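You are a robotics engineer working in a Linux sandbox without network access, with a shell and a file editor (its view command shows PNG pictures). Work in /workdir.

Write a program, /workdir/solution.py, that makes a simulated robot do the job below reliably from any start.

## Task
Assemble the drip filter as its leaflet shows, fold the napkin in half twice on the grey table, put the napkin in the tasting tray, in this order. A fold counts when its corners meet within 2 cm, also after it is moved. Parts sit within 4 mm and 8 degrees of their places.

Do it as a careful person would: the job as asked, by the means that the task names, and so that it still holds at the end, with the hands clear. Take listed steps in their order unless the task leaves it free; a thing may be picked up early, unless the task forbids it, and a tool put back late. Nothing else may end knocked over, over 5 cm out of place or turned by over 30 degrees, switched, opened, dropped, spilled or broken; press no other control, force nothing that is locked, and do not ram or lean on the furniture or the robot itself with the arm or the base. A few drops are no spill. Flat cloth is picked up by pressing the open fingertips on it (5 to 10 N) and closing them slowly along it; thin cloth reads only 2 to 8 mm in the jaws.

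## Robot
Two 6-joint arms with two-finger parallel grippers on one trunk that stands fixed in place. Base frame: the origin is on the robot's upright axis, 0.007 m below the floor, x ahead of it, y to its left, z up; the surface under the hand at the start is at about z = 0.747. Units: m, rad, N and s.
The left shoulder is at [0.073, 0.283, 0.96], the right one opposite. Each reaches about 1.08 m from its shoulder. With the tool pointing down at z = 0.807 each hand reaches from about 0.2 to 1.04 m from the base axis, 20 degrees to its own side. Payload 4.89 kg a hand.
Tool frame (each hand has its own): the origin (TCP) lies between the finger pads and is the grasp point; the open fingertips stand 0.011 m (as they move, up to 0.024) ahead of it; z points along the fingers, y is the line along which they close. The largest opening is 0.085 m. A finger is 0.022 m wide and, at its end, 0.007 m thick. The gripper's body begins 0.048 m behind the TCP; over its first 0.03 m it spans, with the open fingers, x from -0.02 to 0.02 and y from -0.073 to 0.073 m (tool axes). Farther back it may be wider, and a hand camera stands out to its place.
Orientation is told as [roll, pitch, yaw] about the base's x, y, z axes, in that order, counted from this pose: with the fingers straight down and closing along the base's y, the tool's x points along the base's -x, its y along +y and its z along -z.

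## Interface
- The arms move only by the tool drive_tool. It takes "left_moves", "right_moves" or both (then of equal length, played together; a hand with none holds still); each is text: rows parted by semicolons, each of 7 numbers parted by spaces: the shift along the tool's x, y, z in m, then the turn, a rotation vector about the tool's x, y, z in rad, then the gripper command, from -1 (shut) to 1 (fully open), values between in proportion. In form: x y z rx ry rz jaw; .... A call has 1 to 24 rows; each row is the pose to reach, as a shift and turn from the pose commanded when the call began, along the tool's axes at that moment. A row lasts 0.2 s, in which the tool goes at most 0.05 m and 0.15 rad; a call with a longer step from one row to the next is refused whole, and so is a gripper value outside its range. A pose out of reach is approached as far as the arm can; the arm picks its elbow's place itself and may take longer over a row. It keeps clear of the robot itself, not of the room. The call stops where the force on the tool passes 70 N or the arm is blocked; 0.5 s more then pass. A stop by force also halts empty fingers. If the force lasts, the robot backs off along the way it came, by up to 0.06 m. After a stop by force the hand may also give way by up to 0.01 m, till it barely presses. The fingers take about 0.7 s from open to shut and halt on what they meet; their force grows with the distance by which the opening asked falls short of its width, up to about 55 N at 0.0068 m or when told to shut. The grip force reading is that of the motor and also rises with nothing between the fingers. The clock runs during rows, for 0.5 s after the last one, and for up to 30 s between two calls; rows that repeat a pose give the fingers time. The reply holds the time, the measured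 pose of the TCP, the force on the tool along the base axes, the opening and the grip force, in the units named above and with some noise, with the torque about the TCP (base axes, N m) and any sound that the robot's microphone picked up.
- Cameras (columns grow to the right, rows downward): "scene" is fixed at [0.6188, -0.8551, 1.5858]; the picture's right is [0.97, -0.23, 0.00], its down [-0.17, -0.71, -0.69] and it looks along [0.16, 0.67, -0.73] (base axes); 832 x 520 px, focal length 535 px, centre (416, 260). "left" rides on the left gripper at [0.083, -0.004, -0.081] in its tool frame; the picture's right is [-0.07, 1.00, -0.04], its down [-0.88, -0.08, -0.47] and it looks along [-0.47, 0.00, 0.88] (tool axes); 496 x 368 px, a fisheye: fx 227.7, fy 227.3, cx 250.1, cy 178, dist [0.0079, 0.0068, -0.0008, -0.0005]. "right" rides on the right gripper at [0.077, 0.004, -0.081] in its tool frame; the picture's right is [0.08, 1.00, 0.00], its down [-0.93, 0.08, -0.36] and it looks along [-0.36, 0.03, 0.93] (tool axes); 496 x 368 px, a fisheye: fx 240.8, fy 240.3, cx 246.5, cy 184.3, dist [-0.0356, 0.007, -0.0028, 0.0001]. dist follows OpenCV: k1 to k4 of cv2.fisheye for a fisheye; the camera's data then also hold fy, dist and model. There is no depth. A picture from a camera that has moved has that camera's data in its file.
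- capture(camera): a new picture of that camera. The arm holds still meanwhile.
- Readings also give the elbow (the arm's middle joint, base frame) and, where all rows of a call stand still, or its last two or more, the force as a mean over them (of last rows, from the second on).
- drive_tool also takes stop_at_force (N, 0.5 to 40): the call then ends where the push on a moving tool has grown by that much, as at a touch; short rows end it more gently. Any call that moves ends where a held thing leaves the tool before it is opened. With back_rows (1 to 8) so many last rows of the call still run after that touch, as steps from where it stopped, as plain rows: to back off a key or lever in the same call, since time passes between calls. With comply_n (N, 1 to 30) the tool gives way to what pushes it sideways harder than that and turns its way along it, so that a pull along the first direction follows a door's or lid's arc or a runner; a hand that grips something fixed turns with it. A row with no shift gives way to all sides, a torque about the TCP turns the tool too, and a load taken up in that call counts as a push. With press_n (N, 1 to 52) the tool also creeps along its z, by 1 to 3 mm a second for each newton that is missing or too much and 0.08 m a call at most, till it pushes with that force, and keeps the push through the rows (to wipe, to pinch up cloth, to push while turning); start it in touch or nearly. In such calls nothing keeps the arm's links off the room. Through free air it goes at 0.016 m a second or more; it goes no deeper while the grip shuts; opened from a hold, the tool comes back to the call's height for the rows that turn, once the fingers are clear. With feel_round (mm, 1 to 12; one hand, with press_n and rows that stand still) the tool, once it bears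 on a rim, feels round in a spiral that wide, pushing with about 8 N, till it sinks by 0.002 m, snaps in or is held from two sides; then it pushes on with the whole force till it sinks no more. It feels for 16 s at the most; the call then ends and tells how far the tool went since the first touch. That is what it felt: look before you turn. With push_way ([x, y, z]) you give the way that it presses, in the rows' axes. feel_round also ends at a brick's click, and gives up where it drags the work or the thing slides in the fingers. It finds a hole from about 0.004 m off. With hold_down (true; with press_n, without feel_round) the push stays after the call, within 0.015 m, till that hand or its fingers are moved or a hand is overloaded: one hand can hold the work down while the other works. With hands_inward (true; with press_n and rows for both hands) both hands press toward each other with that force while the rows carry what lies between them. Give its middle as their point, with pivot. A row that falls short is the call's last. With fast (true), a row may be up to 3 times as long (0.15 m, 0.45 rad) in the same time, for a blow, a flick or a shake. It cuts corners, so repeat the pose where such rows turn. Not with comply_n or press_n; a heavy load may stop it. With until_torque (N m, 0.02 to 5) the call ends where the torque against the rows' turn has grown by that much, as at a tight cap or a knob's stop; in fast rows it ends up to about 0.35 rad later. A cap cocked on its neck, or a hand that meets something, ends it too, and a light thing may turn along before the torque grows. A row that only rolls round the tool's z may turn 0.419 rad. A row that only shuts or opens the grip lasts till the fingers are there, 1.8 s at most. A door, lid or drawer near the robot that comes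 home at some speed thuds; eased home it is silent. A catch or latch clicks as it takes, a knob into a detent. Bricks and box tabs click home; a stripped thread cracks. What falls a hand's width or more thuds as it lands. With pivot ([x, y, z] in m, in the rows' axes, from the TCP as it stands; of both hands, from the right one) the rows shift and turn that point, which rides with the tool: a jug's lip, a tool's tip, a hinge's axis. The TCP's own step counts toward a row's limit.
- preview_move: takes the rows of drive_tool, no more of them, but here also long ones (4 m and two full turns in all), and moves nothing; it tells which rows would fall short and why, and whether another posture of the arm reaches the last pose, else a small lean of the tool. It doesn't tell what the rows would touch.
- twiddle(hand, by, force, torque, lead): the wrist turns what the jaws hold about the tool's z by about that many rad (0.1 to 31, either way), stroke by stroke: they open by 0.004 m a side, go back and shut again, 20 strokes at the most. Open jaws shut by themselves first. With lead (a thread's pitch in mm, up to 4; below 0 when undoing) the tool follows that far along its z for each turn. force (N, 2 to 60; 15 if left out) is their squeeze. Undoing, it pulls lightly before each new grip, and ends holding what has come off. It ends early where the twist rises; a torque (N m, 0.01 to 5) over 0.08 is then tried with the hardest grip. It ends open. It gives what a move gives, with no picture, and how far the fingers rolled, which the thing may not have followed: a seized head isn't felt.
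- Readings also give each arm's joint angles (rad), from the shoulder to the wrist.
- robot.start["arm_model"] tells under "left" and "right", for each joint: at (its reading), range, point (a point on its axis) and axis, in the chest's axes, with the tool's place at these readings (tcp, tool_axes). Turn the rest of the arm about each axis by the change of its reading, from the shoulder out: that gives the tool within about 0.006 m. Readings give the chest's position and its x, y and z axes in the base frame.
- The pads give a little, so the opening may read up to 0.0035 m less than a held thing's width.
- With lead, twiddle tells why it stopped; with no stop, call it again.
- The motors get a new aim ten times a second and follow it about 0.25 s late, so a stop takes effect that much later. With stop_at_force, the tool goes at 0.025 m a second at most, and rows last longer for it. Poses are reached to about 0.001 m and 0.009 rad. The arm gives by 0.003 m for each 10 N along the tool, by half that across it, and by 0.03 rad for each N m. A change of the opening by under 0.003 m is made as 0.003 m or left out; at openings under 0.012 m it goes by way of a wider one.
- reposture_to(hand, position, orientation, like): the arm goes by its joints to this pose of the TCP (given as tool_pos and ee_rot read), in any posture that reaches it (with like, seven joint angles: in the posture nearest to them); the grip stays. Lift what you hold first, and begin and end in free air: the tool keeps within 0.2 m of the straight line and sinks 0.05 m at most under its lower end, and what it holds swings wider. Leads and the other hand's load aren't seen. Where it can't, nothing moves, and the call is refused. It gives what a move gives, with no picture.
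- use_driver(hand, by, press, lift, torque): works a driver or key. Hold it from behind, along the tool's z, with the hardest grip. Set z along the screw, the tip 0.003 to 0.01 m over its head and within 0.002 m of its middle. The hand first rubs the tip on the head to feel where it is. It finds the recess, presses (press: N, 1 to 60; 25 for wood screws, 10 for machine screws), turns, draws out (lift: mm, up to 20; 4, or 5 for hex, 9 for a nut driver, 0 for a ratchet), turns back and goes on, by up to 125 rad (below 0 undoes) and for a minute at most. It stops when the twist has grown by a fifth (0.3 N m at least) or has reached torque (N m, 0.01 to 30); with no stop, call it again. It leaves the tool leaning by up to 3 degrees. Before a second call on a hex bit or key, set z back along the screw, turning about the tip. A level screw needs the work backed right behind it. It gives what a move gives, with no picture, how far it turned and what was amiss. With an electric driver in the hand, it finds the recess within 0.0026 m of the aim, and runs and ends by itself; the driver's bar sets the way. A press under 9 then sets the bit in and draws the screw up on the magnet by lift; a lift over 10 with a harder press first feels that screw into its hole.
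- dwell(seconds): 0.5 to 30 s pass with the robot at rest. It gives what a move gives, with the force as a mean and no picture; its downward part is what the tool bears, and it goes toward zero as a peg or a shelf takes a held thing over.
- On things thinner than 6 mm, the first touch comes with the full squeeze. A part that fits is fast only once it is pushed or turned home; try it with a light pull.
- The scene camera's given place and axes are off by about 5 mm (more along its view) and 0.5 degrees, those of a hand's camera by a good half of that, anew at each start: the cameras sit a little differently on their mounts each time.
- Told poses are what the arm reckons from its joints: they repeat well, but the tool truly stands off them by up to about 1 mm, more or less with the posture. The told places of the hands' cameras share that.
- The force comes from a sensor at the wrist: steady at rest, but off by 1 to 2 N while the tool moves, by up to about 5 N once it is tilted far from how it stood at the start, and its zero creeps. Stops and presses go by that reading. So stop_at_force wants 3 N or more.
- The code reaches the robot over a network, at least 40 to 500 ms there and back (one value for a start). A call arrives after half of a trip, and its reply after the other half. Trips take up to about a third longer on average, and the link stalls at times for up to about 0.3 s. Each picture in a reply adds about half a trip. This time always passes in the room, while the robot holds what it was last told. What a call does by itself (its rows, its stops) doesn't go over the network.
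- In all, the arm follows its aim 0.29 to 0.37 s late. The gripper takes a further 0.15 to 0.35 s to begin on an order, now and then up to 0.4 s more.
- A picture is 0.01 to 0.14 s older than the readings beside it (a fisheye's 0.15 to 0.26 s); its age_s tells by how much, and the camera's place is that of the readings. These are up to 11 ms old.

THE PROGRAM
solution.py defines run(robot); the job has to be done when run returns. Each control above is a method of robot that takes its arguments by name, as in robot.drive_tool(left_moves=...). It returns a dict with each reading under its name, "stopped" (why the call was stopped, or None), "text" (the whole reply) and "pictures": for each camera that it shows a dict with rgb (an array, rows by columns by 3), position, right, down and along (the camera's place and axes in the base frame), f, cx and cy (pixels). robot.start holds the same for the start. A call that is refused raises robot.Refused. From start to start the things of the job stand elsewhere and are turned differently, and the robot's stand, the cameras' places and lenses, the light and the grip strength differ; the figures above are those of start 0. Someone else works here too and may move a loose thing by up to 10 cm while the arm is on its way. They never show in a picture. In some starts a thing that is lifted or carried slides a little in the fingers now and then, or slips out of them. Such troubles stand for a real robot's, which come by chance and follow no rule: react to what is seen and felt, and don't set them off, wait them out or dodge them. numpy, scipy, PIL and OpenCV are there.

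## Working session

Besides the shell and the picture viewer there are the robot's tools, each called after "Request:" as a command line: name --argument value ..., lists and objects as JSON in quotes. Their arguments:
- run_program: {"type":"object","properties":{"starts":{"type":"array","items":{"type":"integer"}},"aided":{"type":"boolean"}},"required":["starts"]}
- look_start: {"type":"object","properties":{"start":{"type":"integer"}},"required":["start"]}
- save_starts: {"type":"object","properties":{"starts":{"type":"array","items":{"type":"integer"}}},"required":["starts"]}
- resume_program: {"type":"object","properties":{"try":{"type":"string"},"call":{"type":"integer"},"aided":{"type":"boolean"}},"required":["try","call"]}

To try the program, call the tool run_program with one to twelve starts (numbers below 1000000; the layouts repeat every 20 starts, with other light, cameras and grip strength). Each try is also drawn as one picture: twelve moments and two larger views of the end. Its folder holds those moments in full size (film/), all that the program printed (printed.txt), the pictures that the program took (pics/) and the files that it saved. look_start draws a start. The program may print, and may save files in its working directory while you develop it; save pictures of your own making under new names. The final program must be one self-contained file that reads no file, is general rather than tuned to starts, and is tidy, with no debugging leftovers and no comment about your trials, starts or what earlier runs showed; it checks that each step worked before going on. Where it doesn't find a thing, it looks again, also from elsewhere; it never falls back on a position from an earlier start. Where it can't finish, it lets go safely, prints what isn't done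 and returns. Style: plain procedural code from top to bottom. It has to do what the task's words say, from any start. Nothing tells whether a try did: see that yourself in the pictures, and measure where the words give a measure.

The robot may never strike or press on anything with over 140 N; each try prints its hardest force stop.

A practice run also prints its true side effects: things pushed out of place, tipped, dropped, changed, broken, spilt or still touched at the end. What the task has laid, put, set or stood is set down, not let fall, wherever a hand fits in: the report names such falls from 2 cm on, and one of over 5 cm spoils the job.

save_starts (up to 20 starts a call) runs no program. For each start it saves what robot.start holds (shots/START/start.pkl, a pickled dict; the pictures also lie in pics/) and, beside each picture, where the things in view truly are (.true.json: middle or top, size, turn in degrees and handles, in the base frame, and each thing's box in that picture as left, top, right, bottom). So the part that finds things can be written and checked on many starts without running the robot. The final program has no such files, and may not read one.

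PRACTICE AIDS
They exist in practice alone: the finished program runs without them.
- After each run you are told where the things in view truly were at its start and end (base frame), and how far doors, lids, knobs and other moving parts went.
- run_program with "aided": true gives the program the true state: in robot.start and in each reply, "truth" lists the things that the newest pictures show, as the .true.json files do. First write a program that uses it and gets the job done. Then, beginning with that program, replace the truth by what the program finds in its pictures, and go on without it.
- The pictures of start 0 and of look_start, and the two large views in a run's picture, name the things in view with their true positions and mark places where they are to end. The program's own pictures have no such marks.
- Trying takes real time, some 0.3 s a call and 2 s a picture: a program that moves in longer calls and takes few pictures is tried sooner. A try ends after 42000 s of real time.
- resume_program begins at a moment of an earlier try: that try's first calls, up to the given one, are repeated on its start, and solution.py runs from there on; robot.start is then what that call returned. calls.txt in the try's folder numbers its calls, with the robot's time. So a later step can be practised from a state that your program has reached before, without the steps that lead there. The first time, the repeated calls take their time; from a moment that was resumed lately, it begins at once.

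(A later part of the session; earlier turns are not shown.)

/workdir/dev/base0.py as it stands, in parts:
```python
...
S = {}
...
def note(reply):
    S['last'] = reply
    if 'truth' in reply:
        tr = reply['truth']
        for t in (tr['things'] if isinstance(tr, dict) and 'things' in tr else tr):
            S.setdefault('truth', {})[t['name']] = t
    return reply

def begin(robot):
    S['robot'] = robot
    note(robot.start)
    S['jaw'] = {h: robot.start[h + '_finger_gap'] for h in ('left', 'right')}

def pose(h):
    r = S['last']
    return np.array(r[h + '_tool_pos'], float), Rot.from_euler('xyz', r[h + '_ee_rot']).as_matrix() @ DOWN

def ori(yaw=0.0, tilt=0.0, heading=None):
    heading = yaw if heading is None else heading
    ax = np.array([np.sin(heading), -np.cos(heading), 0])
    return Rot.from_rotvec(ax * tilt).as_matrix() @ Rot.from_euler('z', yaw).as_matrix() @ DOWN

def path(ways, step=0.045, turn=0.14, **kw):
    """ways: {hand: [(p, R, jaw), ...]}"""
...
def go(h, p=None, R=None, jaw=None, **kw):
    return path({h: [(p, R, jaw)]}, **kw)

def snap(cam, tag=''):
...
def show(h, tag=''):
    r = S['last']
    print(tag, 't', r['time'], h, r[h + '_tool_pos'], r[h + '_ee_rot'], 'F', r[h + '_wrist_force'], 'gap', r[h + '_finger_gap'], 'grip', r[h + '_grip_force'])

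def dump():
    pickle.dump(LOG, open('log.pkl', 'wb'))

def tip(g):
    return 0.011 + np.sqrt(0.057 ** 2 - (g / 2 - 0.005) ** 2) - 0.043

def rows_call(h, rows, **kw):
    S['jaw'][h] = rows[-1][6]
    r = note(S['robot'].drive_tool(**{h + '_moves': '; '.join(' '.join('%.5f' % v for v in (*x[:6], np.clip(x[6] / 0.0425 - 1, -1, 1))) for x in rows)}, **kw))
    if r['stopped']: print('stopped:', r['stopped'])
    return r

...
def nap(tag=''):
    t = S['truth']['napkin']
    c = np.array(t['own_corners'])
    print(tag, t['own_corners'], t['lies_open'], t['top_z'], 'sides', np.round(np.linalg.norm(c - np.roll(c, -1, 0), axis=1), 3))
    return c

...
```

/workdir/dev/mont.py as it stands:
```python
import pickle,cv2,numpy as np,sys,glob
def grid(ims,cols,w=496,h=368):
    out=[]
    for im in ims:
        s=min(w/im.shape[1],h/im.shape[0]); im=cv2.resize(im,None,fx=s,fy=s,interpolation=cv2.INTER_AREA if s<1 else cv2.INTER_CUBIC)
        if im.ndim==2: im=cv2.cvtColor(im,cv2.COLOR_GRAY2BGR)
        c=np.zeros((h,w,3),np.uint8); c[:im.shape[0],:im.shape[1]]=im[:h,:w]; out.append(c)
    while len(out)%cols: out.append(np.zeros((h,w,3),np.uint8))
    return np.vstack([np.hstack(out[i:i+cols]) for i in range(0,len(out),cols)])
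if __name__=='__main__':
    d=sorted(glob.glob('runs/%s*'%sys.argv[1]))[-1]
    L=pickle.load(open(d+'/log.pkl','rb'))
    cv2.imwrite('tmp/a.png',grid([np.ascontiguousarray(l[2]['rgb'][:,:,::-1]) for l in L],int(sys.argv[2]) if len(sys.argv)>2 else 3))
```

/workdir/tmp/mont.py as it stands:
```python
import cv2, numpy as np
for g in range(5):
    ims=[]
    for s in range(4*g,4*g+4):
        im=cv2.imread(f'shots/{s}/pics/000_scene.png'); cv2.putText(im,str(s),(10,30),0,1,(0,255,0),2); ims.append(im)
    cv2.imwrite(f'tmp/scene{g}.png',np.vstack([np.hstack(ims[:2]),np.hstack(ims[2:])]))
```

View /workdir/tmp/a.png

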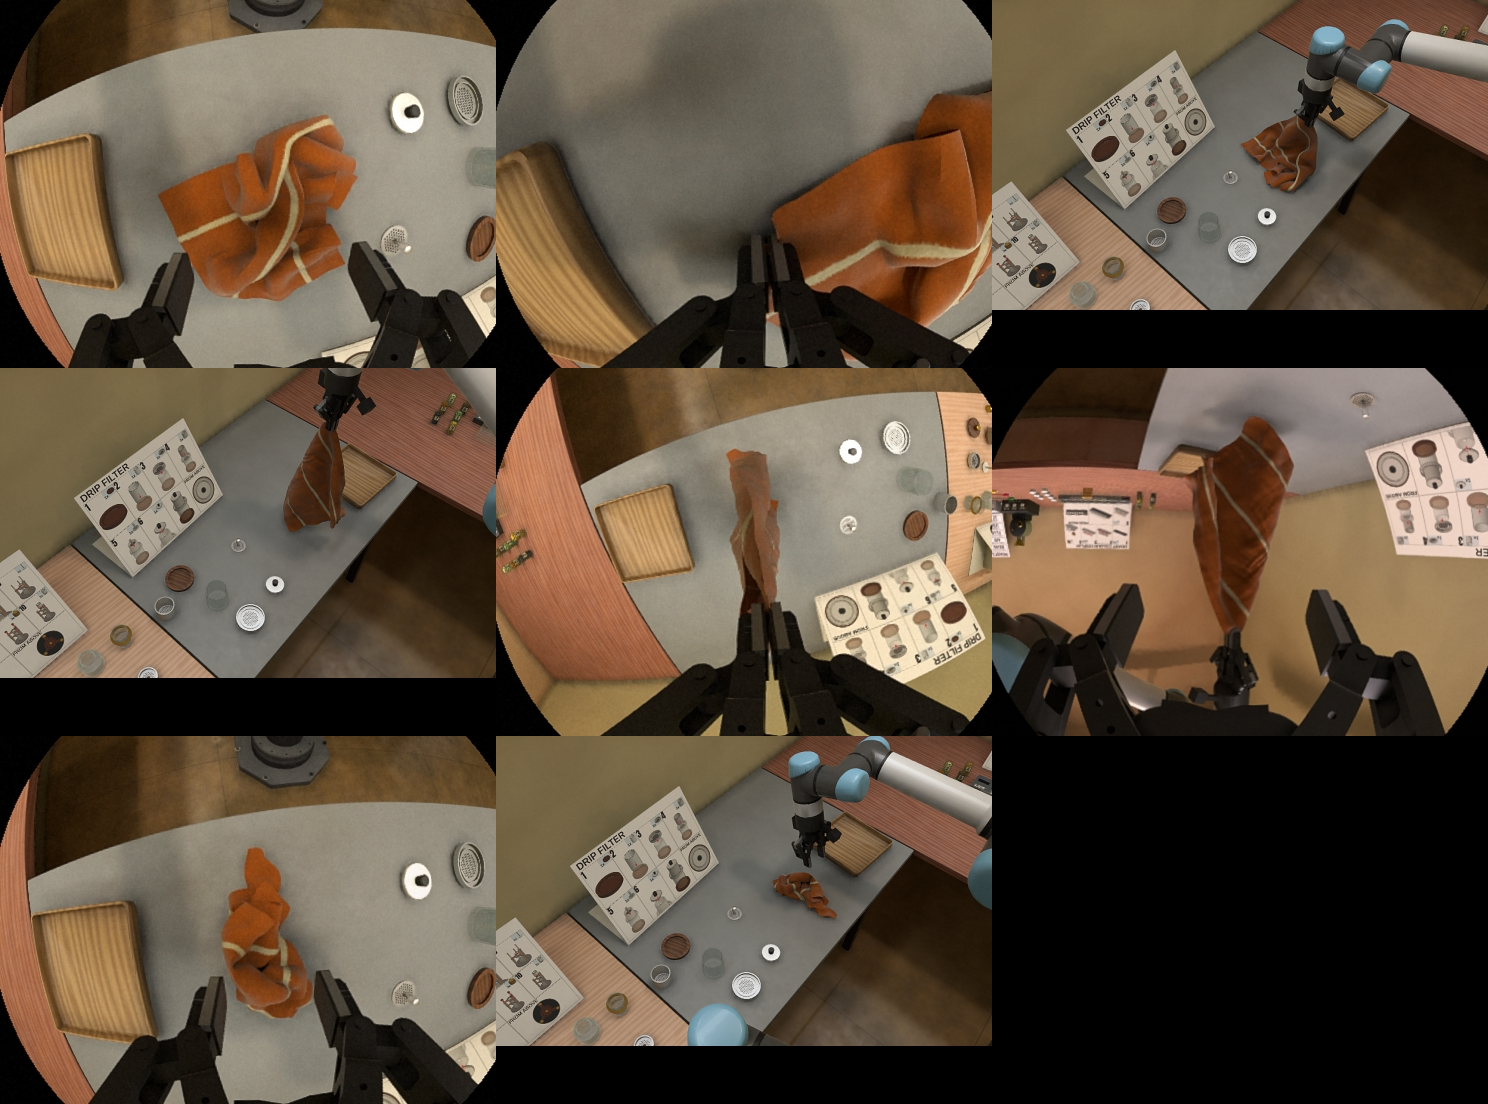

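```bash
cd /workdir; cat >> dev/base0.py <<'E'

def spare(h, p, R):
    m = S['robot'].start['arm_model'][h] if 'arm_model' in S['robot'].start else None
    sh = np.array([0.06, 0.42 if h == 'left' else -0.42, 0.96])
    side = -1.0 if h == 'left' else 1.0
    w = np.asarray(p) - 0.242 * R[:, 2] - sh
    r = np.hypot(w[0], w[1])
    a = np.arctan2(w[1], w[0]) - side * np.arcsin(min(1, 0.134 / r))
    f = np.array([np.cos(a), np.sin(a), 0]); n = np.array([-f[1], f[0], 0])
    ax = np.cross(R[:, 2], n); ax /= np.linalg.norm(ax)
    e = w - 0.1 * ax
    return 0.817 - np.hypot(e @ f, e[2])

def lean(h, p, yaw, least=0.0, heading=None):
    for t in np.arange(least, 1.2, 0.02):
        if spare(h, p, ori(yaw, t, heading)) > 0.015:
            return t
    return t

def project(pic, P):
    d = np.asarray(P, float) - pic['position']
    x, y, z = d @ pic['right'], d @ pic['down'], d @ pic['along']
    if pic.get('model') == 'fisheye':
        r = np.maximum(np.hypot(x, y), 1e-9); t = np.arctan2(r, z); k = pic['dist']; t2 = t * t
        s = t * (1 + t2 * (k[0] + t2 * (k[1] + t2 * (k[2] + t2 * k[3])))) / r
    else:
        s = 1 / np.maximum(z, 1e-6)
    return np.stack([pic['cx'] + pic['f'] * x * s, pic['cy'] + pic.get('fy', pic['f']) * y * s], -1)

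def pinch2(targets, z0, g=0.035, press=7, n=6):
    """targets {h: (xy, R)}"""
    def at(h, up):
        xy, R = targets[h]
        low = 0.011 * abs(R[2, 0])
        return np.array([xy[0], xy[1], z0 + up + low]) - R[:, 2] * tip(g)
    path({h: [(at(h, 0.07), targets[h][1], g), (at(h, 0.008), None, None)] for h in targets})
    for h in targets:
        go(h, at(h, -0.006), stop_at_force=4, step=0.003)
        R = pose(h)[1]
        rows_call(h, [[0] * 6 + [g]] + [[0] * 6 + [g * (1 - i / n)] for i in range(1, n + 1)], press_n=press, push_way=list(R.T @ [0, 0, -1.0]))
        show(h, 'pinched')

def tips(p, R):
    return np.asarray(p, float) - R[:, 2] * 0.0245
E
cat > dev/e3.py <<'E'
def run(robot):
    begin(robot)
    T = dict(S['truth'])
    z0 = T['grey table']['top'][2]
    a = np.radians(T['grey table']['yaw'] + 90)
    V = np.array([np.cos(a), np.sin(a), 0]); U = np.array([-V[1], V[0], 0]); Z = np.array([0, 0, 1.0])
    O = np.array(T['grey table']['top']) - 0.34 * V
    W = lambda u, d, z: O + u * U + d * V + z * Z
    c = nap()
    mid = np.array(T['napkin']['centre'])
    tg = {}
    for h, k in (('right', 3), ('left', 2)):
        d = (mid - c[k])[:2]; d /= np.linalg.norm(d)
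        xy = c[k][:2] + d * 0.025
        tg[h] = (xy, ori(a, lean(h, [*xy, z0 + 0.08], a)))
    pinch2(tg, z0)
    path({h: [(pose(h)[0] + [-0.05, 0, 0.12], None, None)] for h in tg})
    u0 = -0.04
    def both(w, d, z, t):
        R = ori(a, t)
        return {h: [(tips(W(u0 + s * w / 2, d, z), R), R, None)] for h, s in (('left', 1), ('right', -1))}
    path(both(0.22, 0.2, 0.35, 0.6))
    for w in (0.24, 0.25, 0.26, 0.27, 0.28, 0.29):
        path(both(w, 0.2, 0.35, 0.6))
        note(robot.dwell(seconds=0.5))
        show('left', w); show('right', w)
        f = np.array(S['last']['right_wrist_force']) - S['last']['left_wrist_force']
        if f @ U > 4: break
    snap('scene'); nap()
    snap('left')
    w -= 0.01
    path(both(w, 0.37, 0.32, 0.8))
    path(both(w, 0.34, 0.26, 0.8))
    snap('scene'); nap()
    path(both(w, 0.06, 0.02, 0.8), step=0.025)
    snap('scene'); nap()
    path({h: [(None, None, 0.04)] for h in tg})
    path(both(w, 0.0, 0.1, 0.8))
    path({'left': [(W(0.4, 0, 0.25), ori(a), None)], 'right': [(W(u0, 0.2, 0.22), ori(a, -0.2), 0.085)]})
    snap('right'); nap()
    snap('scene')
    dump()
E
cat dev/base0.py dev/e3.py > solution.py
```

```text
(no output)
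```

Request:
run_program --starts '[13]' --aided true

```text
start 13: the program ran to its end; ended at 47 s after 32 calls; force stops 0; side effects: none; picture: runs/004_start13/film.png
truly, at the start (base frame, m): coaster middle [0.932, 0.272, 0.749], turned -153.0 degrees; tasting glass middle [0.803, 0.236, 0.781], turned -20.0 degrees; filter plate middle [0.7, 0.205, 0.751], turned -18.0 degrees; filter cup middle [0.872, 0.363, 0.767], turned -135.0 degrees; filter press middle [0.903, 0.066, 0.762], turned -107.0 degrees; filter lid middle [0.729, 0.08, 0.756], turned 164.0 degrees; napkin middle [0.837, -0.096, 0.759], its own corners [[0.766, -0.083, 0.743], [0.81, 0.003, 0.749], [0.926, -0.009, 0.743], [0.82, -0.242, 0.743]], 35% lying open; grey table top [0.971, -0.068, 0.742], turned -83.0 degrees; tasting tray top [0.845, -0.427, 0.747], turned -89.0 degrees; knurled dome nut middle [0.591, 0.601, 0.754], turned -29.0 degrees; knurled dome nut middle [0.571, 0.701, 0.754], turned -86.0 degrees; tower pillar middle [0.63, 0.658, 0.774], turned -89.0 degrees; water vessel middle [0.677, 0.6, 0.778], turned -70.0 degrees; tower lid middle [0.659, 0.511, 0.756], turned -122.0 degrees; tower pillar middle [0.695, 0.689, 0.774], turned -32.0 degrees; drip spreader middle [0.757, 0.505, 0.751], turned -109.0 degrees
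truly, at the end (base frame, m): coaster middle [0.932, 0.272, 0.749], turned -153.0 degrees; tasting glass middle [0.803, 0.236, 0.781], turned -20.0 degrees; filter plate middle [0.7, 0.205, 0.751], turned -18.0 degrees; filter cup middle [0.872, 0.363, 0.767], turned -135.0 degrees; filter press middle [0.903, 0.066, 0.762], turned -107.0 degrees; filter lid middle [0.729, 0.08, 0.756], turned 164.0 degrees; napkin middle [0.795, -0.121, 0.746], its own corners [[0.966, -0.249, 0.743], [0.889, 0.073, 0.749], [0.711, 0.018, 0.755], [0.733, -0.296, 0.743]], 71% lying open; grey table top [0.971, -0.068, 0.742], turned -83.0 degrees; tasting tray top [0.845, -0.427, 0.747], turned -89.0 degrees; tower lid middle [0.659, 0.511, 0.756], turned -122.0 degrees; drip spreader middle [0.757, 0.505, 0.751], turned -109.0 degrees; tasting tray middle [0.845, -0.427, 0.756], turned -89.0 degrees; ceramic filter middle [0.776, 0.574, 0.782], turned -81.0 degrees; coffee cylinder middle [0.886, 0.495, 0.771], turned -49.0 degrees
0.81, 0.003, 0.749], [0.926, -0.009, 0.743], [0.82, -0.242, 0.743]] 0.35 0.805 sides [0.097 0.117 0.256 0.168]
stopped: stopped in row 5 (right hand): the force on the tool changed by as much as was asked; the commanded pose now lies on the row's line, as far along as the tool got
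pinched t 14.3 right [0.8232, -0.2174, 0.7678] [0.002, -0.002, 0.122] F [-0.4, 1.4, 5.7] gap 0.0052 grip 3.3
stopped: stopped in row 4 (left hand): the force on the tool changed by as much as was asked; the commanded pose now lies on the row's line, as far along as the tool got
pinched t 19.2 left [0.9027, -0.0281, 0.771] [0.0, -0.284, 0.126] F [0.5, -0.4, 7.7] gap 0.0015 grip 24.7
0.24 t 24.5 left [0.808, -0.0072, 1.1126] [-0.003, -0.609, 0.119] F [-0.6, 0.3, -0.5] gap 0.0015 grip 24.7
0.24 t 24.5 right [0.8376, -0.2453, 1.1121] [-0.002, -0.6, 0.125] F [0.6, 0.0, 1.8] gap 0.0015 grip 24.7
0.25 t 26.5 left [0.808, -0.0027, 1.1125] [-0.002, -0.597, 0.126] F [-0.5, -0.1, -1.3] gap 0.0015 grip 24.8
0.25 t 26.5 right [0.8383, -0.2502, 1.112] [-0.002, -0.6, 0.126] F [0.3, -0.6, 1.7] gap 0.0015 grip 24.7
0.26 t 28.5 left [0.8072, 0.0021, 1.112] [-0.002, -0.595, 0.125] F [-0.1, -0.4, -0.9] gap 0.0015 grip 24.8
0.26 t 28.5 right [0.8394, -0.2552, 1.113] [0.003, -0.607, 0.114] F [0.2, -0.6, 1.5] gap 0.0015 grip 25.0
0.27 t 30.4 left [0.8068, 0.0081, 1.1124] [0.005, -0.602, 0.122] F [-0.5, -0.2, -1.7] gap 0.0015 grip 25.3
0.27 t 30.4 right [0.8396, -0.261, 1.1116] [0.005, -0.596, 0.121] F [0.4, -0.5, 1.5] gap 0.0015 grip 24.8
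0.28 t 32.4 left [0.8059, 0.0121, 1.1124] [0.005, -0.602, 0.114] F [-0.4, -0.2, -0.8] gap 0.0015 grip 24.8
0.28 t 32.4 right [0.8397, -0.2655, 1.1124] [-0.003, -0.601, 0.125] F [0.2, -0.5, 1.7] gap 0.0015 grip 24.7
0.29 t 34.4 left [0.8057, 0.0181, 1.1122] [-0.009, -0.602, 0.129] F [0.0, -0.4, -0.4] gap 0.0015 grip 25.0
0.29 t 34.4 right [0.8405, -0.2708, 1.1125] [-0.003, -0.601, 0.125] F [0.2, -0.1, 1.8] gap 0.0015 grip 25.2
 [[0.817, -0.271, 0.796], [0.768, 0.045, 0.831], [0.839, 0.022, 1.111], [0.864, -0.277, 1.081]] 0.21 1.111 sides [0.322 0.29  0.302 0.289]
 [[1.001, -0.245, 0.743], [0.946, 0.067, 0.743], [0.974, 0.033, 1.026], [1.004, -0.256, 0.994]] 0.2 1.026 sides [0.317 0.286 0.292 0.251]
 [[0.966, -0.249, 0.743], [0.889, 0.073, 0.749], [0.695, 0.0, 0.787], [0.724, -0.291, 0.754]] 0.7 0.787 sides [0.331 0.211 0.294 0.246]
 [[0.966, -0.249, 0.743], [0.889, 0.073, 0.749], [0.711, 0.018, 0.755], [0.733, -0.296, 0.743]] 0.71 0.767 sides [0.331 0.186 0.315 0.238]
```

```bash
cd /workdir; python3 dev/mont.py 004; head -12 runs/004*/printed.txt
```

```text
 [[0.766, -0.083, 0.743], [0.81, 0.003, 0.749], [0.926, -0.009, 0.743], [0.82, -0.242, 0.743]] 0.35 0.805 sides [0.097 0.117 0.256 0.168]
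stopped: stopped in row 5 (right hand): the force on the tool changed by as much as was asked; the commanded pose now lies on the row's line, as far along as the tool got
pinched t 14.3 right [0.8232, -0.2174, 0.7678] [0.002, -0.002, 0.122] F [-0.4, 1.4, 5.7] gap 0.0052 grip 3.3
stopped: stopped in row 4 (left hand): the force on the tool changed by as much as was asked; the commanded pose now lies on the row's line, as far along as the tool got
pinched t 19.2 left [0.9027, -0.0281, 0.771] [0.0, -0.284, 0.126] F [0.5, -0.4, 7.7] gap 0.0015 grip 24.7
0.24 t 24.5 left [0.808, -0.0072, 1.1126] [-0.003, -0.609, 0.119] F [-0.6, 0.3, -0.5] gap 0.0015 grip 24.7
0.24 t 24.5 right [0.8376, -0.2453, 1.1121] [-0.002, -0.6, 0.125] F [0.6, 0.0, 1.8] gap 0.0015 grip 24.7
0.25 t 26.5 left [0.808, -0.0027, 1.1125] [-0.002, -0.597, 0.126] F [-0.5, -0.1, -1.3] gap 0.0015 grip 24.8
0.25 t 26.5 right [0.8383, -0.2502, 1.112] [-0.002, -0.6, 0.126] F [0.3, -0.6, 1.7] gap 0.0015 grip 24.7
0.26 t 28.5 left [0.8072, 0.0021, 1.112] [-0.002, -0.595, 0.125] F [-0.1, -0.4, -0.9] gap 0.0015 grip 24.8
0.26 t 28.5 right [0.8394, -0.2552, 1.113] [0.003, -0.607, 0.114] F [0.2, -0.6, 1.5] gap 0.0015 grip 25.0
0.27 t 30.4 left [0.8068, 0.0081, 1.1124] [0.005, -0.602, 0.122] F [-0.5, -0.2, -1.7] gap 0.0015 grip 25.3
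```

View /workdir/tmp/a.png

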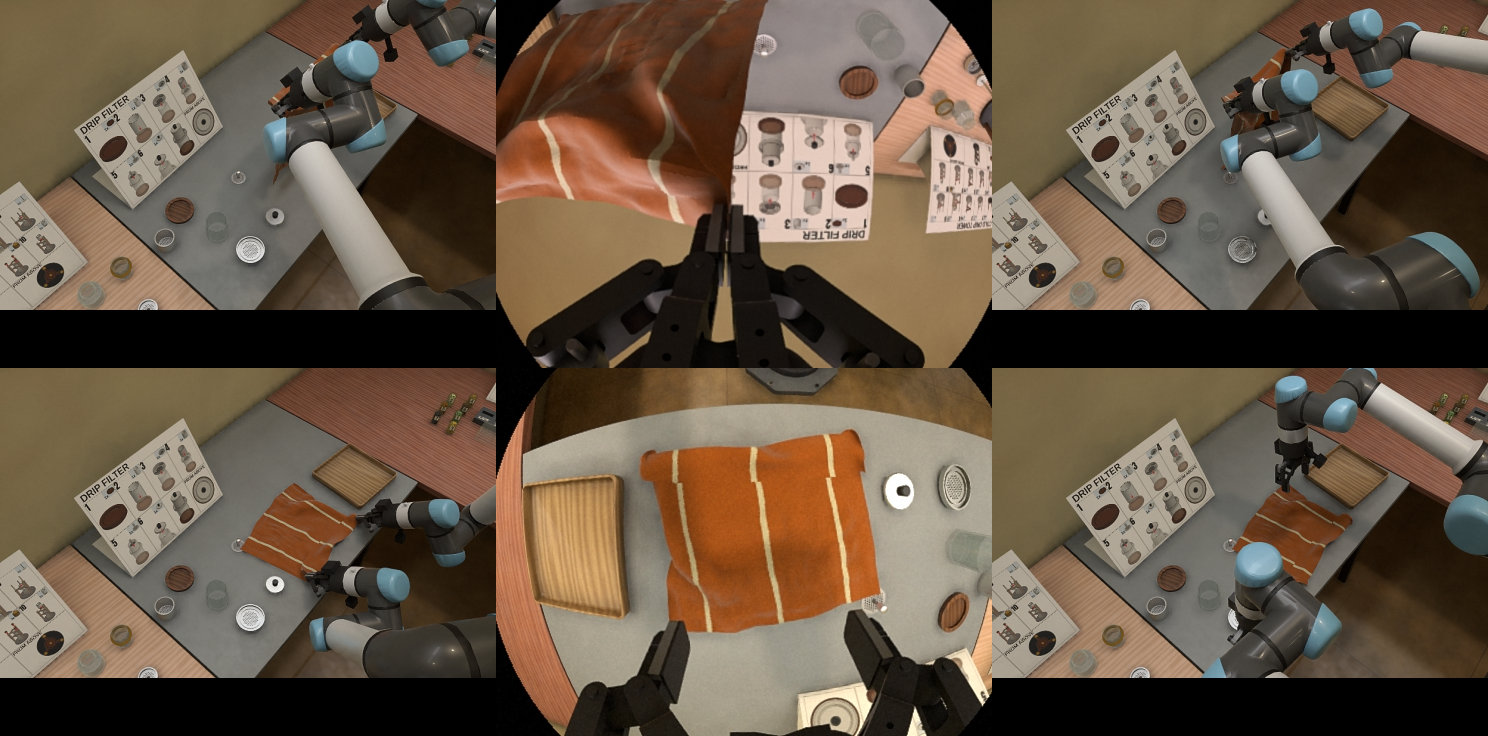

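```bash
cd /workdir
cat > dev/e4.py <<'E'
def run(robot):
    begin(robot)
    T = dict(S['truth'])
    z0 = T['grey table']['top'][2]
    go('right', [0.5, -0.5, 1.08], ori())
    for n in ['filter plate', 'filter lid', 'filter press', 'filter cup', 'coaster']:
        for k in range(2):
            c = np.array(S['truth'][n]['centre'])
            top = T[n]['foot_top_z'][1]
            go('left', [c[0] + 0.06, c[1], z0 + 0.14], ori(0, -0.3), 0.085)
            snap('left', n + ' high')
        go('left', [c[0] + 0.05, c[1], top + 0.03], ori(0, -0.3))
        snap('left', n + ' top')
        go('left', [c[0] - 0.02, c[1], z0 + 0.06], ori(0, 0.6))
        go('left', [c[0] - 0.02, c[1], z0 + 0.03], ori(0, 0.6), stop_at_force=8)
        snap('left', n + ' side')
        go('left', [c[0] - 0.02, c[1], z0 + 0.14], ori(0, 0.3))
    dump()
E
cat dev/base0.py dev/e4.py > solution.py
```

```text
(no output)
```

Request:
run_program --starts '[8]' --aided true

```text
start 8: the program ran to its end; ended at 51 s after 51 calls; force stops 0; side effects: none; picture: runs/005_start8/film.png
truly, at the start (base frame, m): coaster middle [0.87, -0.084, 0.737], turned -170.0 degrees; tasting glass middle [0.897, 0.194, 0.771], turned 92.0 degrees; filter plate middle [0.758, 0.037, 0.739], turned 176.0 degrees; filter cup middle [0.624, -0.071, 0.757], turned -123.0 degrees; filter press middle [0.622, 0.123, 0.751], turned 31.0 degrees; filter lid middle [0.748, 0.16, 0.745], turned 164.0 degrees; napkin middle [0.846, -0.248, 0.745], its own corners [[0.805, -0.215, 0.731], [0.923, -0.154, 0.732], [0.969, -0.21, 0.744], [0.789, -0.362, 0.731]], 36% lying open; grey table top [0.915, -0.223, 0.731], turned -93.0 degrees; tasting tray top [0.747, -0.554, 0.736],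 turned -90.0 degrees; tower lid middle [0.641, 0.379, 0.745], turned -107.0 degrees; water vessel middle [0.701, 0.45, 0.767], turned -76.0 degrees; drip spreader middle [0.804, 0.374, 0.739], turned -100.0 degrees; tasting tray middle [0.747, -0.554, 0.744], turned -90.0 degrees; knurled dome nut middle [0.647, 0.496, 0.742], turned -119.0 degrees; coffee cylinder middle [0.909, 0.356, 0.758], turned -134.0 degrees; tower pillar middle [0.704, 0.515, 0.762], turned -136.0 degrees
truly, at the end (base frame, m): coaster middle [0.87, -0.084, 0.737], turned -170.0 degrees; tasting glass middle [0.897, 0.194, 0.771], turned 92.0 degrees; filter plate middle [0.842, 0.037, 0.739], turned 176.0 degrees; filter cup middle [0.624, -0.071, 0.757], turned -123.0 degrees; filter press middle [0.622, 0.123, 0.751], turned 31.0 degrees; filter lid middle [0.748, 0.16, 0.745], turned 164.0 degrees; napkin middle [0.846, -0.248, 0.745], its own corners [[0.805, -0.215, 0.731], [0.923, -0.154, 0.732], [0.969, -0.21, 0.744], [0.789, -0.362, 0.731]], 36% lying open; grey table top [0.915, -0.223, 0.731], turned -93.0 degrees; tasting tray top [0.747, -0.554, 0.736], turned -90.0 degrees; drip filter leaflet middle [1.071, -0.116, 0.867], turned -94.0 degrees; tasting tray middle [0.747, -0.554, 0.744], turned -90.0 degrees
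```

```bash
cd /workdir; cat > tmp/v.py <<'E'
import sys; sys.path.insert(0,'dev')
from base0 import *; from mont import grid
import glob
L=pickle.load(open(glob.glob('runs/005*/log.pkl')[0],'rb'))
ims=[]
for kind in ('top','side'):
  for tag,cam,pic,T in L:
    if tag.endswith(kind):
        n=tag.rsplit(' ',1)[0]; c=np.array(T[n]['centre'])
        a=c-pic['position']; a/=np.linalg.norm(a); r=np.array([0,-1.,0]); r-=a*(r@a); r/=np.linalg.norm(r); d=np.cross(a,r)
        g=np.linspace(-.05,.05,360); P=c+g[None,:,None]*r+g[:,None,None]*d
        uv=project(pic,P).astype(np.float32)
        ims.append(cv2.remap(pic['rgb'][:,:,::-1],uv[...,0],uv[...,1],cv2.INTER_CUBIC))
cv2.imwrite('tmp/a.png',grid(ims,5,360,360))
E
python3 tmp/v.py
```

```text
(no output)
```

View /workdir/tmp/a.png

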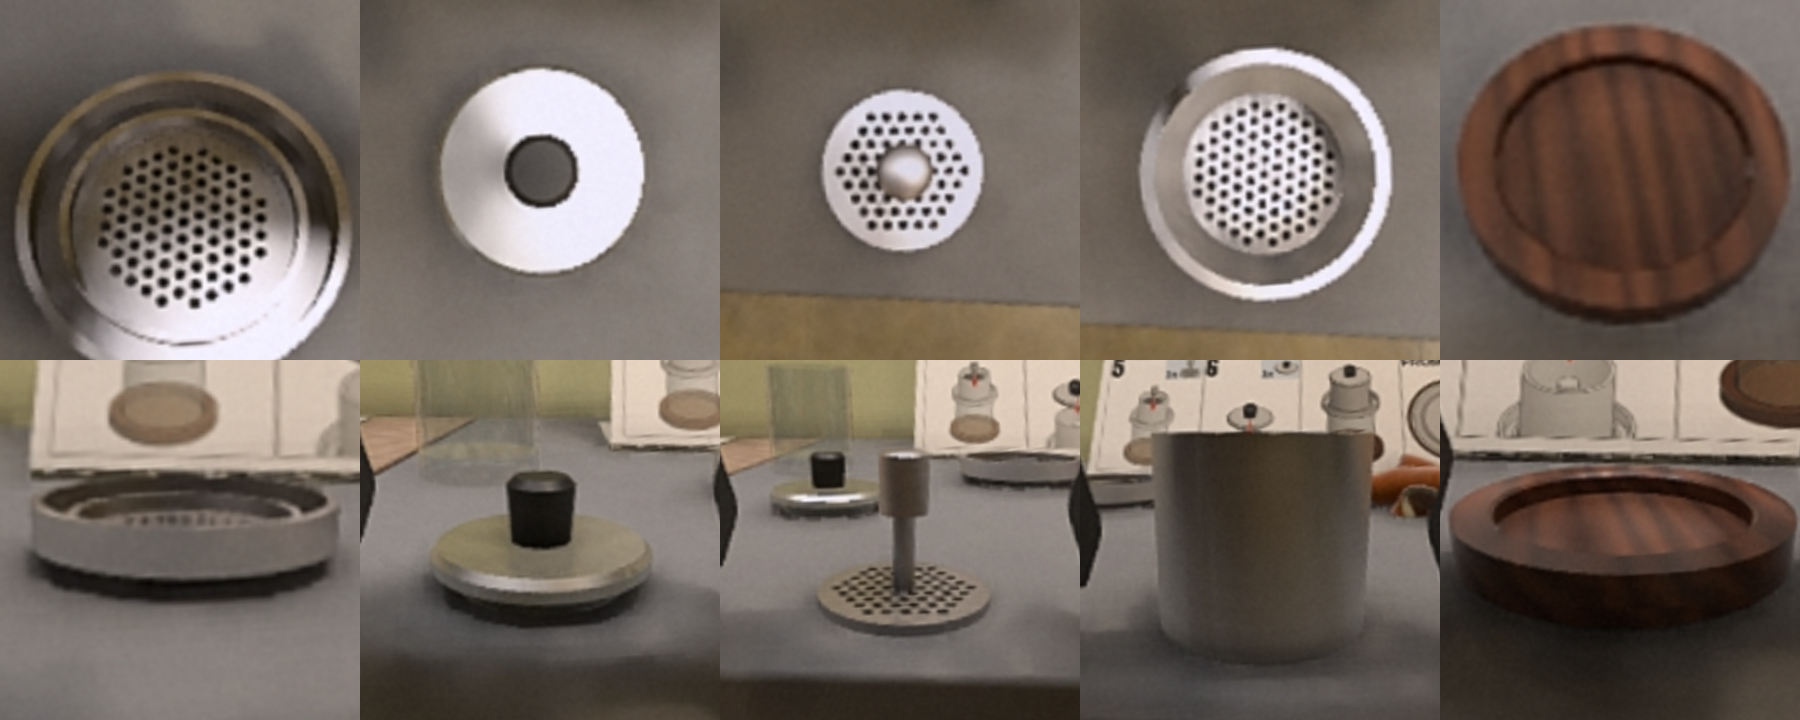

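```bash
cd /workdir
cat > tmp/geo.py <<'E'
import sys; sys.path.insert(0,'dev')
from base0 import *; from mont import grid
import glob
from scipy.optimize import least_squares
from scipy.ndimage import map_coordinates
L=pickle.load(open(glob.glob('runs/005*/log.pkl')[0],'rb'))
s=1.045; z0=0.7305
def corr(pic,q):
    M=np.stack([pic['right'],pic['down'],pic['along']],1); M2=M@Rot.from_rotvec(q[3:]).as_matrix()
    return dict(pic,position=pic['position']+M@q[:3],right=M2[:,0],down=M2[:,1],along=M2[:,2])
def samp(img,uv): return cv2.remap(img,uv[...,0].astype(np.float32),uv[...,1].astype(np.float32),cv2.INTER_CUBIC)
ang=np.linspace(0,2*np.pi,72,endpoint=False); E=np.stack([np.cos(ang),np.sin(ang),0*ang],1)
circ={'coaster':(.043,.013),'filter cup':(.0275,.05),'filter press':(.023,.002),'filter lid':(.029,.008)}
names=list(circ)
x=np.concatenate([np.zeros(6)]+[[*L[0][3][n]['centre'][:2],z0+circ[n][1]*s,circ[n][0]*s] for n in names])
for reach in (6,4,3,2,2,1.5):
    obs=[]
    for tag,cam,pic,T in L:
        img=pic['rgb'].astype(np.float32)
        for i,n in enumerate(names):
            c=x[6+4*i:10+4*i]; v=c[:3]-pic['position']
            if np.linalg.norm(v)>.35 or -v[2]/np.linalg.norm(v)<.6: continue
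            p=corr(pic,x[:6]); uv=project(p,c[:3]+E*c[3])
            if uv[:,1].max()>235 or uv.min()<10 or np.hypot(uv[:,0]-248,uv[:,1]-184).max()>230: continue
            t=np.roll(uv,-1,0)-np.roll(uv,1,0); nn=np.stack([t[:,1],-t[:,0]],1); nn/=np.linalg.norm(nn,axis=1)[:,None]
            o=np.arange(-reach,reach+.01,.125); g=uv[:,None]+nn[:,None]*o[None,:,None]
            d=np.linalg.norm(samp(img,g+.6*nn[:,None])-samp(img,g-.6*nn[:,None]),axis=-1)
            obs.append((pic,i,uv+nn*o[d.argmax(1)][:,None],nn))
    f=lambda x:np.concatenate([((project(corr(p,x[:6]),x[6+4*i:9+4*i]+E*x[9+4*i])-uv)*nn).sum(1) for p,i,uv,nn in obs]+[[(x[8]-z0-.013*s)*1e4]])
    r=least_squares(f,x,loss='soft_l1',f_scale=.3,x_scale=.001); x=r.x
    print(len(obs),np.median(abs(r.fun)),np.round(x[:6],4))
print(np.round(x[6:].reshape(-1,4)-[0,0,z0,0],4))
cen={n:x[6+4*i:8+4*i] for i,n in enumerate(names)}
def score(n,c,rs,zs,views):
    out=np.zeros((len(zs),len(rs)))
    for pic in views:
        img=pic['rgb'].astype(np.float32); p=corr(pic,x[:6])
        P=np.array([*c,z0])+rs[None,:,None,None]*s*E+zs[:,None,None,None]*s*np.array([0,0,1.])
        uv=project(p,P); t=np.roll(uv,-1,2)-np.roll(uv,1,2); nn=np.stack([t[...,1],-t[...,0]],-1); nn/=np.linalg.norm(nn,axis=-1)[...,None]
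        d=np.linalg.norm(samp(img,(uv+.5*nn).reshape(-1,72,2))-samp(img,(uv-.5*nn).reshape(-1,72,2)),axis=-1)
        out+=np.sqrt(d).mean(1).reshape(out.shape)
    return out
ims=[]
for n in ['coaster','tasting glass','filter plate','filter cup','filter press','filter lid']:
    c=np.array(L[-1][3][n]['centre']); views=[]
    for tag,cam,pic,T in L:
        uv=project(pic,c); v=c-pic['position']
        if T[n]['centre']==list(c) and np.linalg.norm(v)<.36 and uv[1]<235 and uv[1]>40 and abs(uv[0]-248)<190: views.append(pic)
    if n not in cen:
        rr,zz={'tasting glass':(.032,.078),'filter plate':(.04,.017)}[n]
        best=max(((score(n,c[:2]+[a,b],np.array([rr]),np.array([zz]),views)[0,0],a,b) for a in np.arange(-.002,.0021,.0003) for b in np.arange(-.002,.0021,.0003)))
        cen[n]=c[:2]+best[1:]; print(n,best)
    rs=np.arange(.002,.046,.00025); zs=np.arange(0,.085,.00025) if n in('tasting glass','filter cup','filter press') else np.arange(0,.035,.00025)
    o=score(n,cen[n],rs,zs,views)
    from scipy.ndimage import maximum_filter
    pk=np.argwhere((o==maximum_filter(o,7))); pk=sorted(pk,key=lambda k:-o[k[0],k[1]])[:9]
    print(n,len(views),[(round(rs[j]*1000,1).item(),round(zs[i]*1000,1).item(),round(o[i,j]/len(views),1).item()) for i,j in pk])
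E
python3 tmp/geo.py
```

```text
20 0.6674746386958816 [-0.0948 -0.0135  0.0026 -0.0014  0.0033 -0.005 ]
20 0.5528724835289118 [-0.1014 -0.0133  0.0037 -0.0024  0.0027 -0.0066]
20 0.4551533205758166 [-0.0635 -0.0099  0.0052 -0.0035  0.0021 -0.0069]
22 0.49449878008129977 [-0.0679 -0.011   0.0041 -0.0044  0.0026 -0.006 ]
22 0.4843862750710303 [-0.0819 -0.0121  0.003  -0.005   0.0023 -0.0054]
20 0.42052402586129284 [-0.0663 -0.0101  0.0024 -0.0052  0.001  -0.0043]
[[-1.47897999e+04 -7.47409340e+03  1.36000000e-02  5.19506553e+04]
 [ 6.23300000e-01 -1.37100000e-01  4.11000000e-02  2.84000000e-02]
 [ 6.17800000e-01  5.95000000e-02 -1.22000000e-02  2.15000000e-02]
 [ 7.46200000e-01  9.29000000e-02  7.60000000e-03  2.83000000e-02]]
coaster 6 [(2.0, 0.0, 0.0), (2.3, 0.0, 0.0), (2.5, 0.0, 0.0), (2.8, 0.0, 0.0), (3.0, 0.0, 0.0), (3.3, 0.0, 0.0), (3.5, 0.0, 0.0), (3.8, 0.0, 0.0), (4.0, 0.0, 0.0)]
tasting glass (np.float64(0.0), np.float64(0.001899999999999999), np.float64(0.001899999999999999))
tasting glass 0 [(2.0, 0.0, nan), (2.3, 0.0, nan), (2.5, 0.0, nan), (2.8, 0.0, nan), (3.0, 0.0, nan), (3.3, 0.0, nan), (3.5, 0.0, nan), (3.8, 0.0, nan), (4.0, 0.0, nan)]
filter plate (np.float64(13.02646791934967), np.float64(-0.0017000000000000001), np.float64(-0.0017000000000000001))
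filter plate 6 [(34.8, 4.2, 2.6), (33.8, 3.8, 2.6), (21.8, 6.2, 2.6), (29.0, 0.0, 2.5), (30.0, 2.0, 2.5), (32.5, 9.2, 2.5), (27.8, 2.0, 2.5), (31.0, 3.0, 2.5), (33.5, 7.5, 2.5)]/workdir/tmp/geo.py:57: RuntimeWarning: invalid value encountered in scalar divide
  print(n,len(views),[(round(rs[j]*1000,1).item(),round(zs[i]*1000,1).item(),round(o[i,j]/len(views),1).item()) for i,j in pk])
Traceback (most recent call last):
  File "/workdir/tmp/geo.py", line 54, in <module>
    o=score(n,cen[n],rs,zs,views)
  File "/workdir/tmp/geo.py", line 40, in score
    d=np.linalg.norm(samp(img,(uv+.5*nn).reshape(-1,72,2))-samp(img,(uv-.5*nn).reshape(-1,72,2)),axis=-1)
                     ~~~~^^^^^^^^^^^^^^^^^^^^^^^^^^^^^^^^^
  File "/workdir/tmp/geo.py", line 11, in samp
    def samp(img,uv): return cv2.remap(img,uv[...,0].astype(np.float32),uv[...,1].astype(np.float32),cv2.INTER_CUBIC)
                             ~~~~~~~~~^^^^^^^^^^^^^^^^^^^^^^^^^^^^^^^^^^^^^^^^^^^^^^^^^^^^^^^^^^^^^^^^^^^^^^^^^^^^^^^
cv2.error: OpenCV(4.12.0) /io/opencv/modules/imgproc/src/imgwarp.cpp:1713: error: (-215:Assertion failed) dst.cols < SHRT_MAX && dst.rows < SHRT_MAX && src.cols < SHRT_MAX && src.rows < SHRT_MAX in function 'remap'
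```

```bash
cd /workdir; cat > dev/e5.py <<'E'
def run(robot):
    begin(robot)
    T = dict(S['truth'])
    z0 = T['grey table']['top'][2]
    h = 'left'
    go('right', [0.5, -0.5, 1.08], ori())
    for n in ['filter plate', 'filter lid', 'filter cup', 'coaster', 'filter press', 'tasting glass']:
        for k, (yaw, up, back) in enumerate([(0, .13, 0), (0, .12, 0), (-2.2, .12, .02), (-1.1, .15, -.04), (1.1, .12, 0), (2.2, .14, -.04)]):
            c = np.array(S['truth'][n]['centre'])
            go(h, [c[0] - back * np.cos(yaw), c[1] - back * np.sin(yaw), z0 + up], ori(yaw), 0.085)
            snap(h, n)
    go(h, [0.7, 0.42, z0 + 0.13], ori(), 0)
    go(h, [0.7, 0.42, z0 + 0.035])
    go(h, [0.7, 0.42, z0 + 0.01], stop_at_force=4, step=0.002)
    show(h, 'table')
    go(h, [0.7, 0.42, z0 + 0.13])
    for n, g0, g1 in (('coaster', 0.035, 0.058), ('filter plate', 0.03, 0.05), ('filter plate', 0.05, 0.066)):
        c = np.array(S['truth'][n]['centre'])
        go(h, [c[0], c[1], z0 + 0.13], ori(), g0)
        go(h, [c[0], c[1], z0 + 0.02 + tip(g0)])
        go(h, [c[0], c[1], z0 + tip(g0)], stop_at_force=4, step=0.002)
        show(h, n + ' floor')
        print(pose(h)[0][2] - tip(g0) - z0)
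        p = pose(h)[0]
        rows_call(h, [[0, 0, tip(g0) - tip(g) - 0.0007, 0, 0, 0, g] for g in np.linspace(g0, g1, 6)])
        show(h, 'opened')
        go(h, p + [0, 0, 0.06], step=0.02)
        show(h, 'lifted')
        snap(h, 'held'); print(S['truth'][n]['centre'], S['truth'][n]['tilt'])
        q = p + ([-0.03, 0.08, 0] if n == 'coaster' else [0, 0, 0])
        go(h, q + [0, 0, 0.06])
        go(h, q + [0, 0, -0.005], stop_at_force=4, step=0.004)
        go(h, pose(h)[0] + [0, 0, 0.004], None, g0)
        go(h, q + [0, 0, 0.1])
        snap(h, 'put'); print(S['truth'][n]['centre'], S['truth'][n]['tilt'])
    dump()
E
cat dev/base0.py dev/e5.py > solution.py
```

```text
(no output)
```

Request:
run_program --starts '[6]' --aided true

```text
start 6: the program ran to its end; ended at 188 s after 110 calls; force stops 0; side effects: none; picture: runs/006_start6/film.png
truly, at the start (base frame, m): coaster middle [0.782, 0.327, 0.751], turned -177.0 degrees; tasting glass middle [0.908, 0.209, 0.784], turned 79.0 degrees; filter plate middle [0.766, 0.131, 0.753], turned 86.0 degrees; filter cup middle [0.629, 0.361, 0.77], turned -162.0 degrees; filter press middle [0.883, 0.437, 0.764], turned -171.0 degrees; filter lid middle [0.694, 0.242, 0.758], turned -132.0 degrees; napkin middle [0.807, -0.05, 0.758], its own corners [[0.76, -0.012, 0.745], [0.808, 0.048, 0.759], [0.969, -0.019, 0.745], [0.735, -0.173, 0.745]], 39% lying open; grey table top [0.924, 0.029, 0.744], turned -80.0 degrees; tasting tray top [0.833, -0.341, 0.749], turned -91.0 degrees; tower lid middle [0.555, 0.589, 0.758], turned -23.0 degrees; drip spreader middle [0.686, 0.577, 0.753], turned -133.0 degrees
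truly, at the end (base frame, m): coaster middle [0.752, 0.408, 0.751], turned -177.0 degrees; tasting glass middle [0.908, 0.209, 0.784], turned 79.0 degrees; filter plate middle [0.767, 0.13, 0.753], turned 86.0 degrees; filter cup middle [0.629, 0.361, 0.77], turned -162.0 degrees; filter press middle [0.883, 0.437, 0.764], turned -171.0 degrees; filter lid middle [0.694, 0.242, 0.758], turned -132.0 degrees; napkin middle [0.807, -0.05, 0.758], its own corners [[0.76, -0.012, 0.745], [0.808, 0.048, 0.759], [0.969, -0.019, 0.745], [0.735, -0.173, 0.745]], 39% lying open; grey table top [0.924, 0.029, 0.744], turned -80.0 degrees; tasting tray top [0.833, -0.341, 0.749], turned -91.0 degrees; drip filter leaflet middle [1.104, 0.295, 0.878], turned -81.0 degrees
stopped: stopped in row 8 (left hand): the force on the tool changed by as much as was asked; the commanded pose now lies on the row's line, as far along as the tool got
table t 127.1 left [0.6996, 0.4193, 0.7678] [-0.002, 0.0, 0.002] F [-0.5, -0.3, 0.3] gap 0.0 grip 56.1
stopped: stopped in row 10 (left hand): the force on the tool changed by as much as was asked; the commanded pose now lies on the row's line, as far along as the tool got
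coaster floor t 135.8 left [0.782, 0.3271, 0.773] [0.0, 0.0, 0.002] F [-0.7, 0.7, 0.1] gap 0.0349 grip 0.1
0.005387501404810147
opened t 138.4 left [0.782, 0.3266, 0.7704] [0.0, 0.0, 0.002] F [-0.8, 0.1, 2.3] gap 0.0587 grip 0.1
lifted t 140.0 left [0.782, 0.327, 0.8321] [0.0, 0.0, 0.002] F [-0.5, -0.2, -0.9] gap 0.0583 grip 0.1
[0.782, 0.327, 0.812] 0
stopped: stopped in row 17 (left hand): the force on the tool changed by as much as was asked; the commanded pose now lies on the row's line, as far along as the tool got
[0.752, 0.408, 0.751] 0
stopped: stopped in row 10 (left hand): the force on the tool changed by as much as was asked; the commanded pose now lies on the row's line, as far along as the tool got
filter plate floor t 156.0 left [0.7663, 0.1306, 0.7757] [0.002, 0.002, -0.007] F [-1.1, 0.2, 1.0] gap 0.0288 grip 0.2
0.007584048613607175
opened t 159.2 left [0.7662, 0.1307, 0.7734] [0.004, 0.002, -0.005] F [-0.1, -0.2, 1.2] gap 0.0504 grip 0.0
lifted t 160.9 left [0.7659, 0.1308, 0.8354] [0.004, 0.002, -0.007] F [0.4, 0.3, -0.9] gap 0.0504 grip 0.1
[0.766, 0.131, 0.815] 0
stopped: stopped in row 17 (left hand): the force on the tool changed by as much as was asked; the commanded pose now lies on the row's line, as far along as the tool got
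[0.767, 0.131, 0.753] 0
stopped: stopped in row 7 (left hand): the force on the tool changed by as much as was asked; the commanded pose now lies on the row's line, as far along as the tool got
filter plate floor t 174.9 left [0.7667, 0.1305, 0.7782] [-0.002, 0.001, 0.002] F [-0.3, 0.1, 0.3] gap 0.0497 grip 0.0
0.012823975419669953
opened t 177.1 left [0.7667, 0.1307, 0.7752] [-0.003, 0.0, 0.002] F [-0.3, 0.2, -0.4] gap 0.0673 grip 0.0
lifted t 178.7 left [0.7666, 0.1307, 0.8373] [-0.003, 0.001, 0.002] F [-0.2, 0.1, -0.7] gap 0.0673 grip 0.0
[0.767, 0.131, 0.815] 0
[0.767, 0.13, 0.753] 0
```

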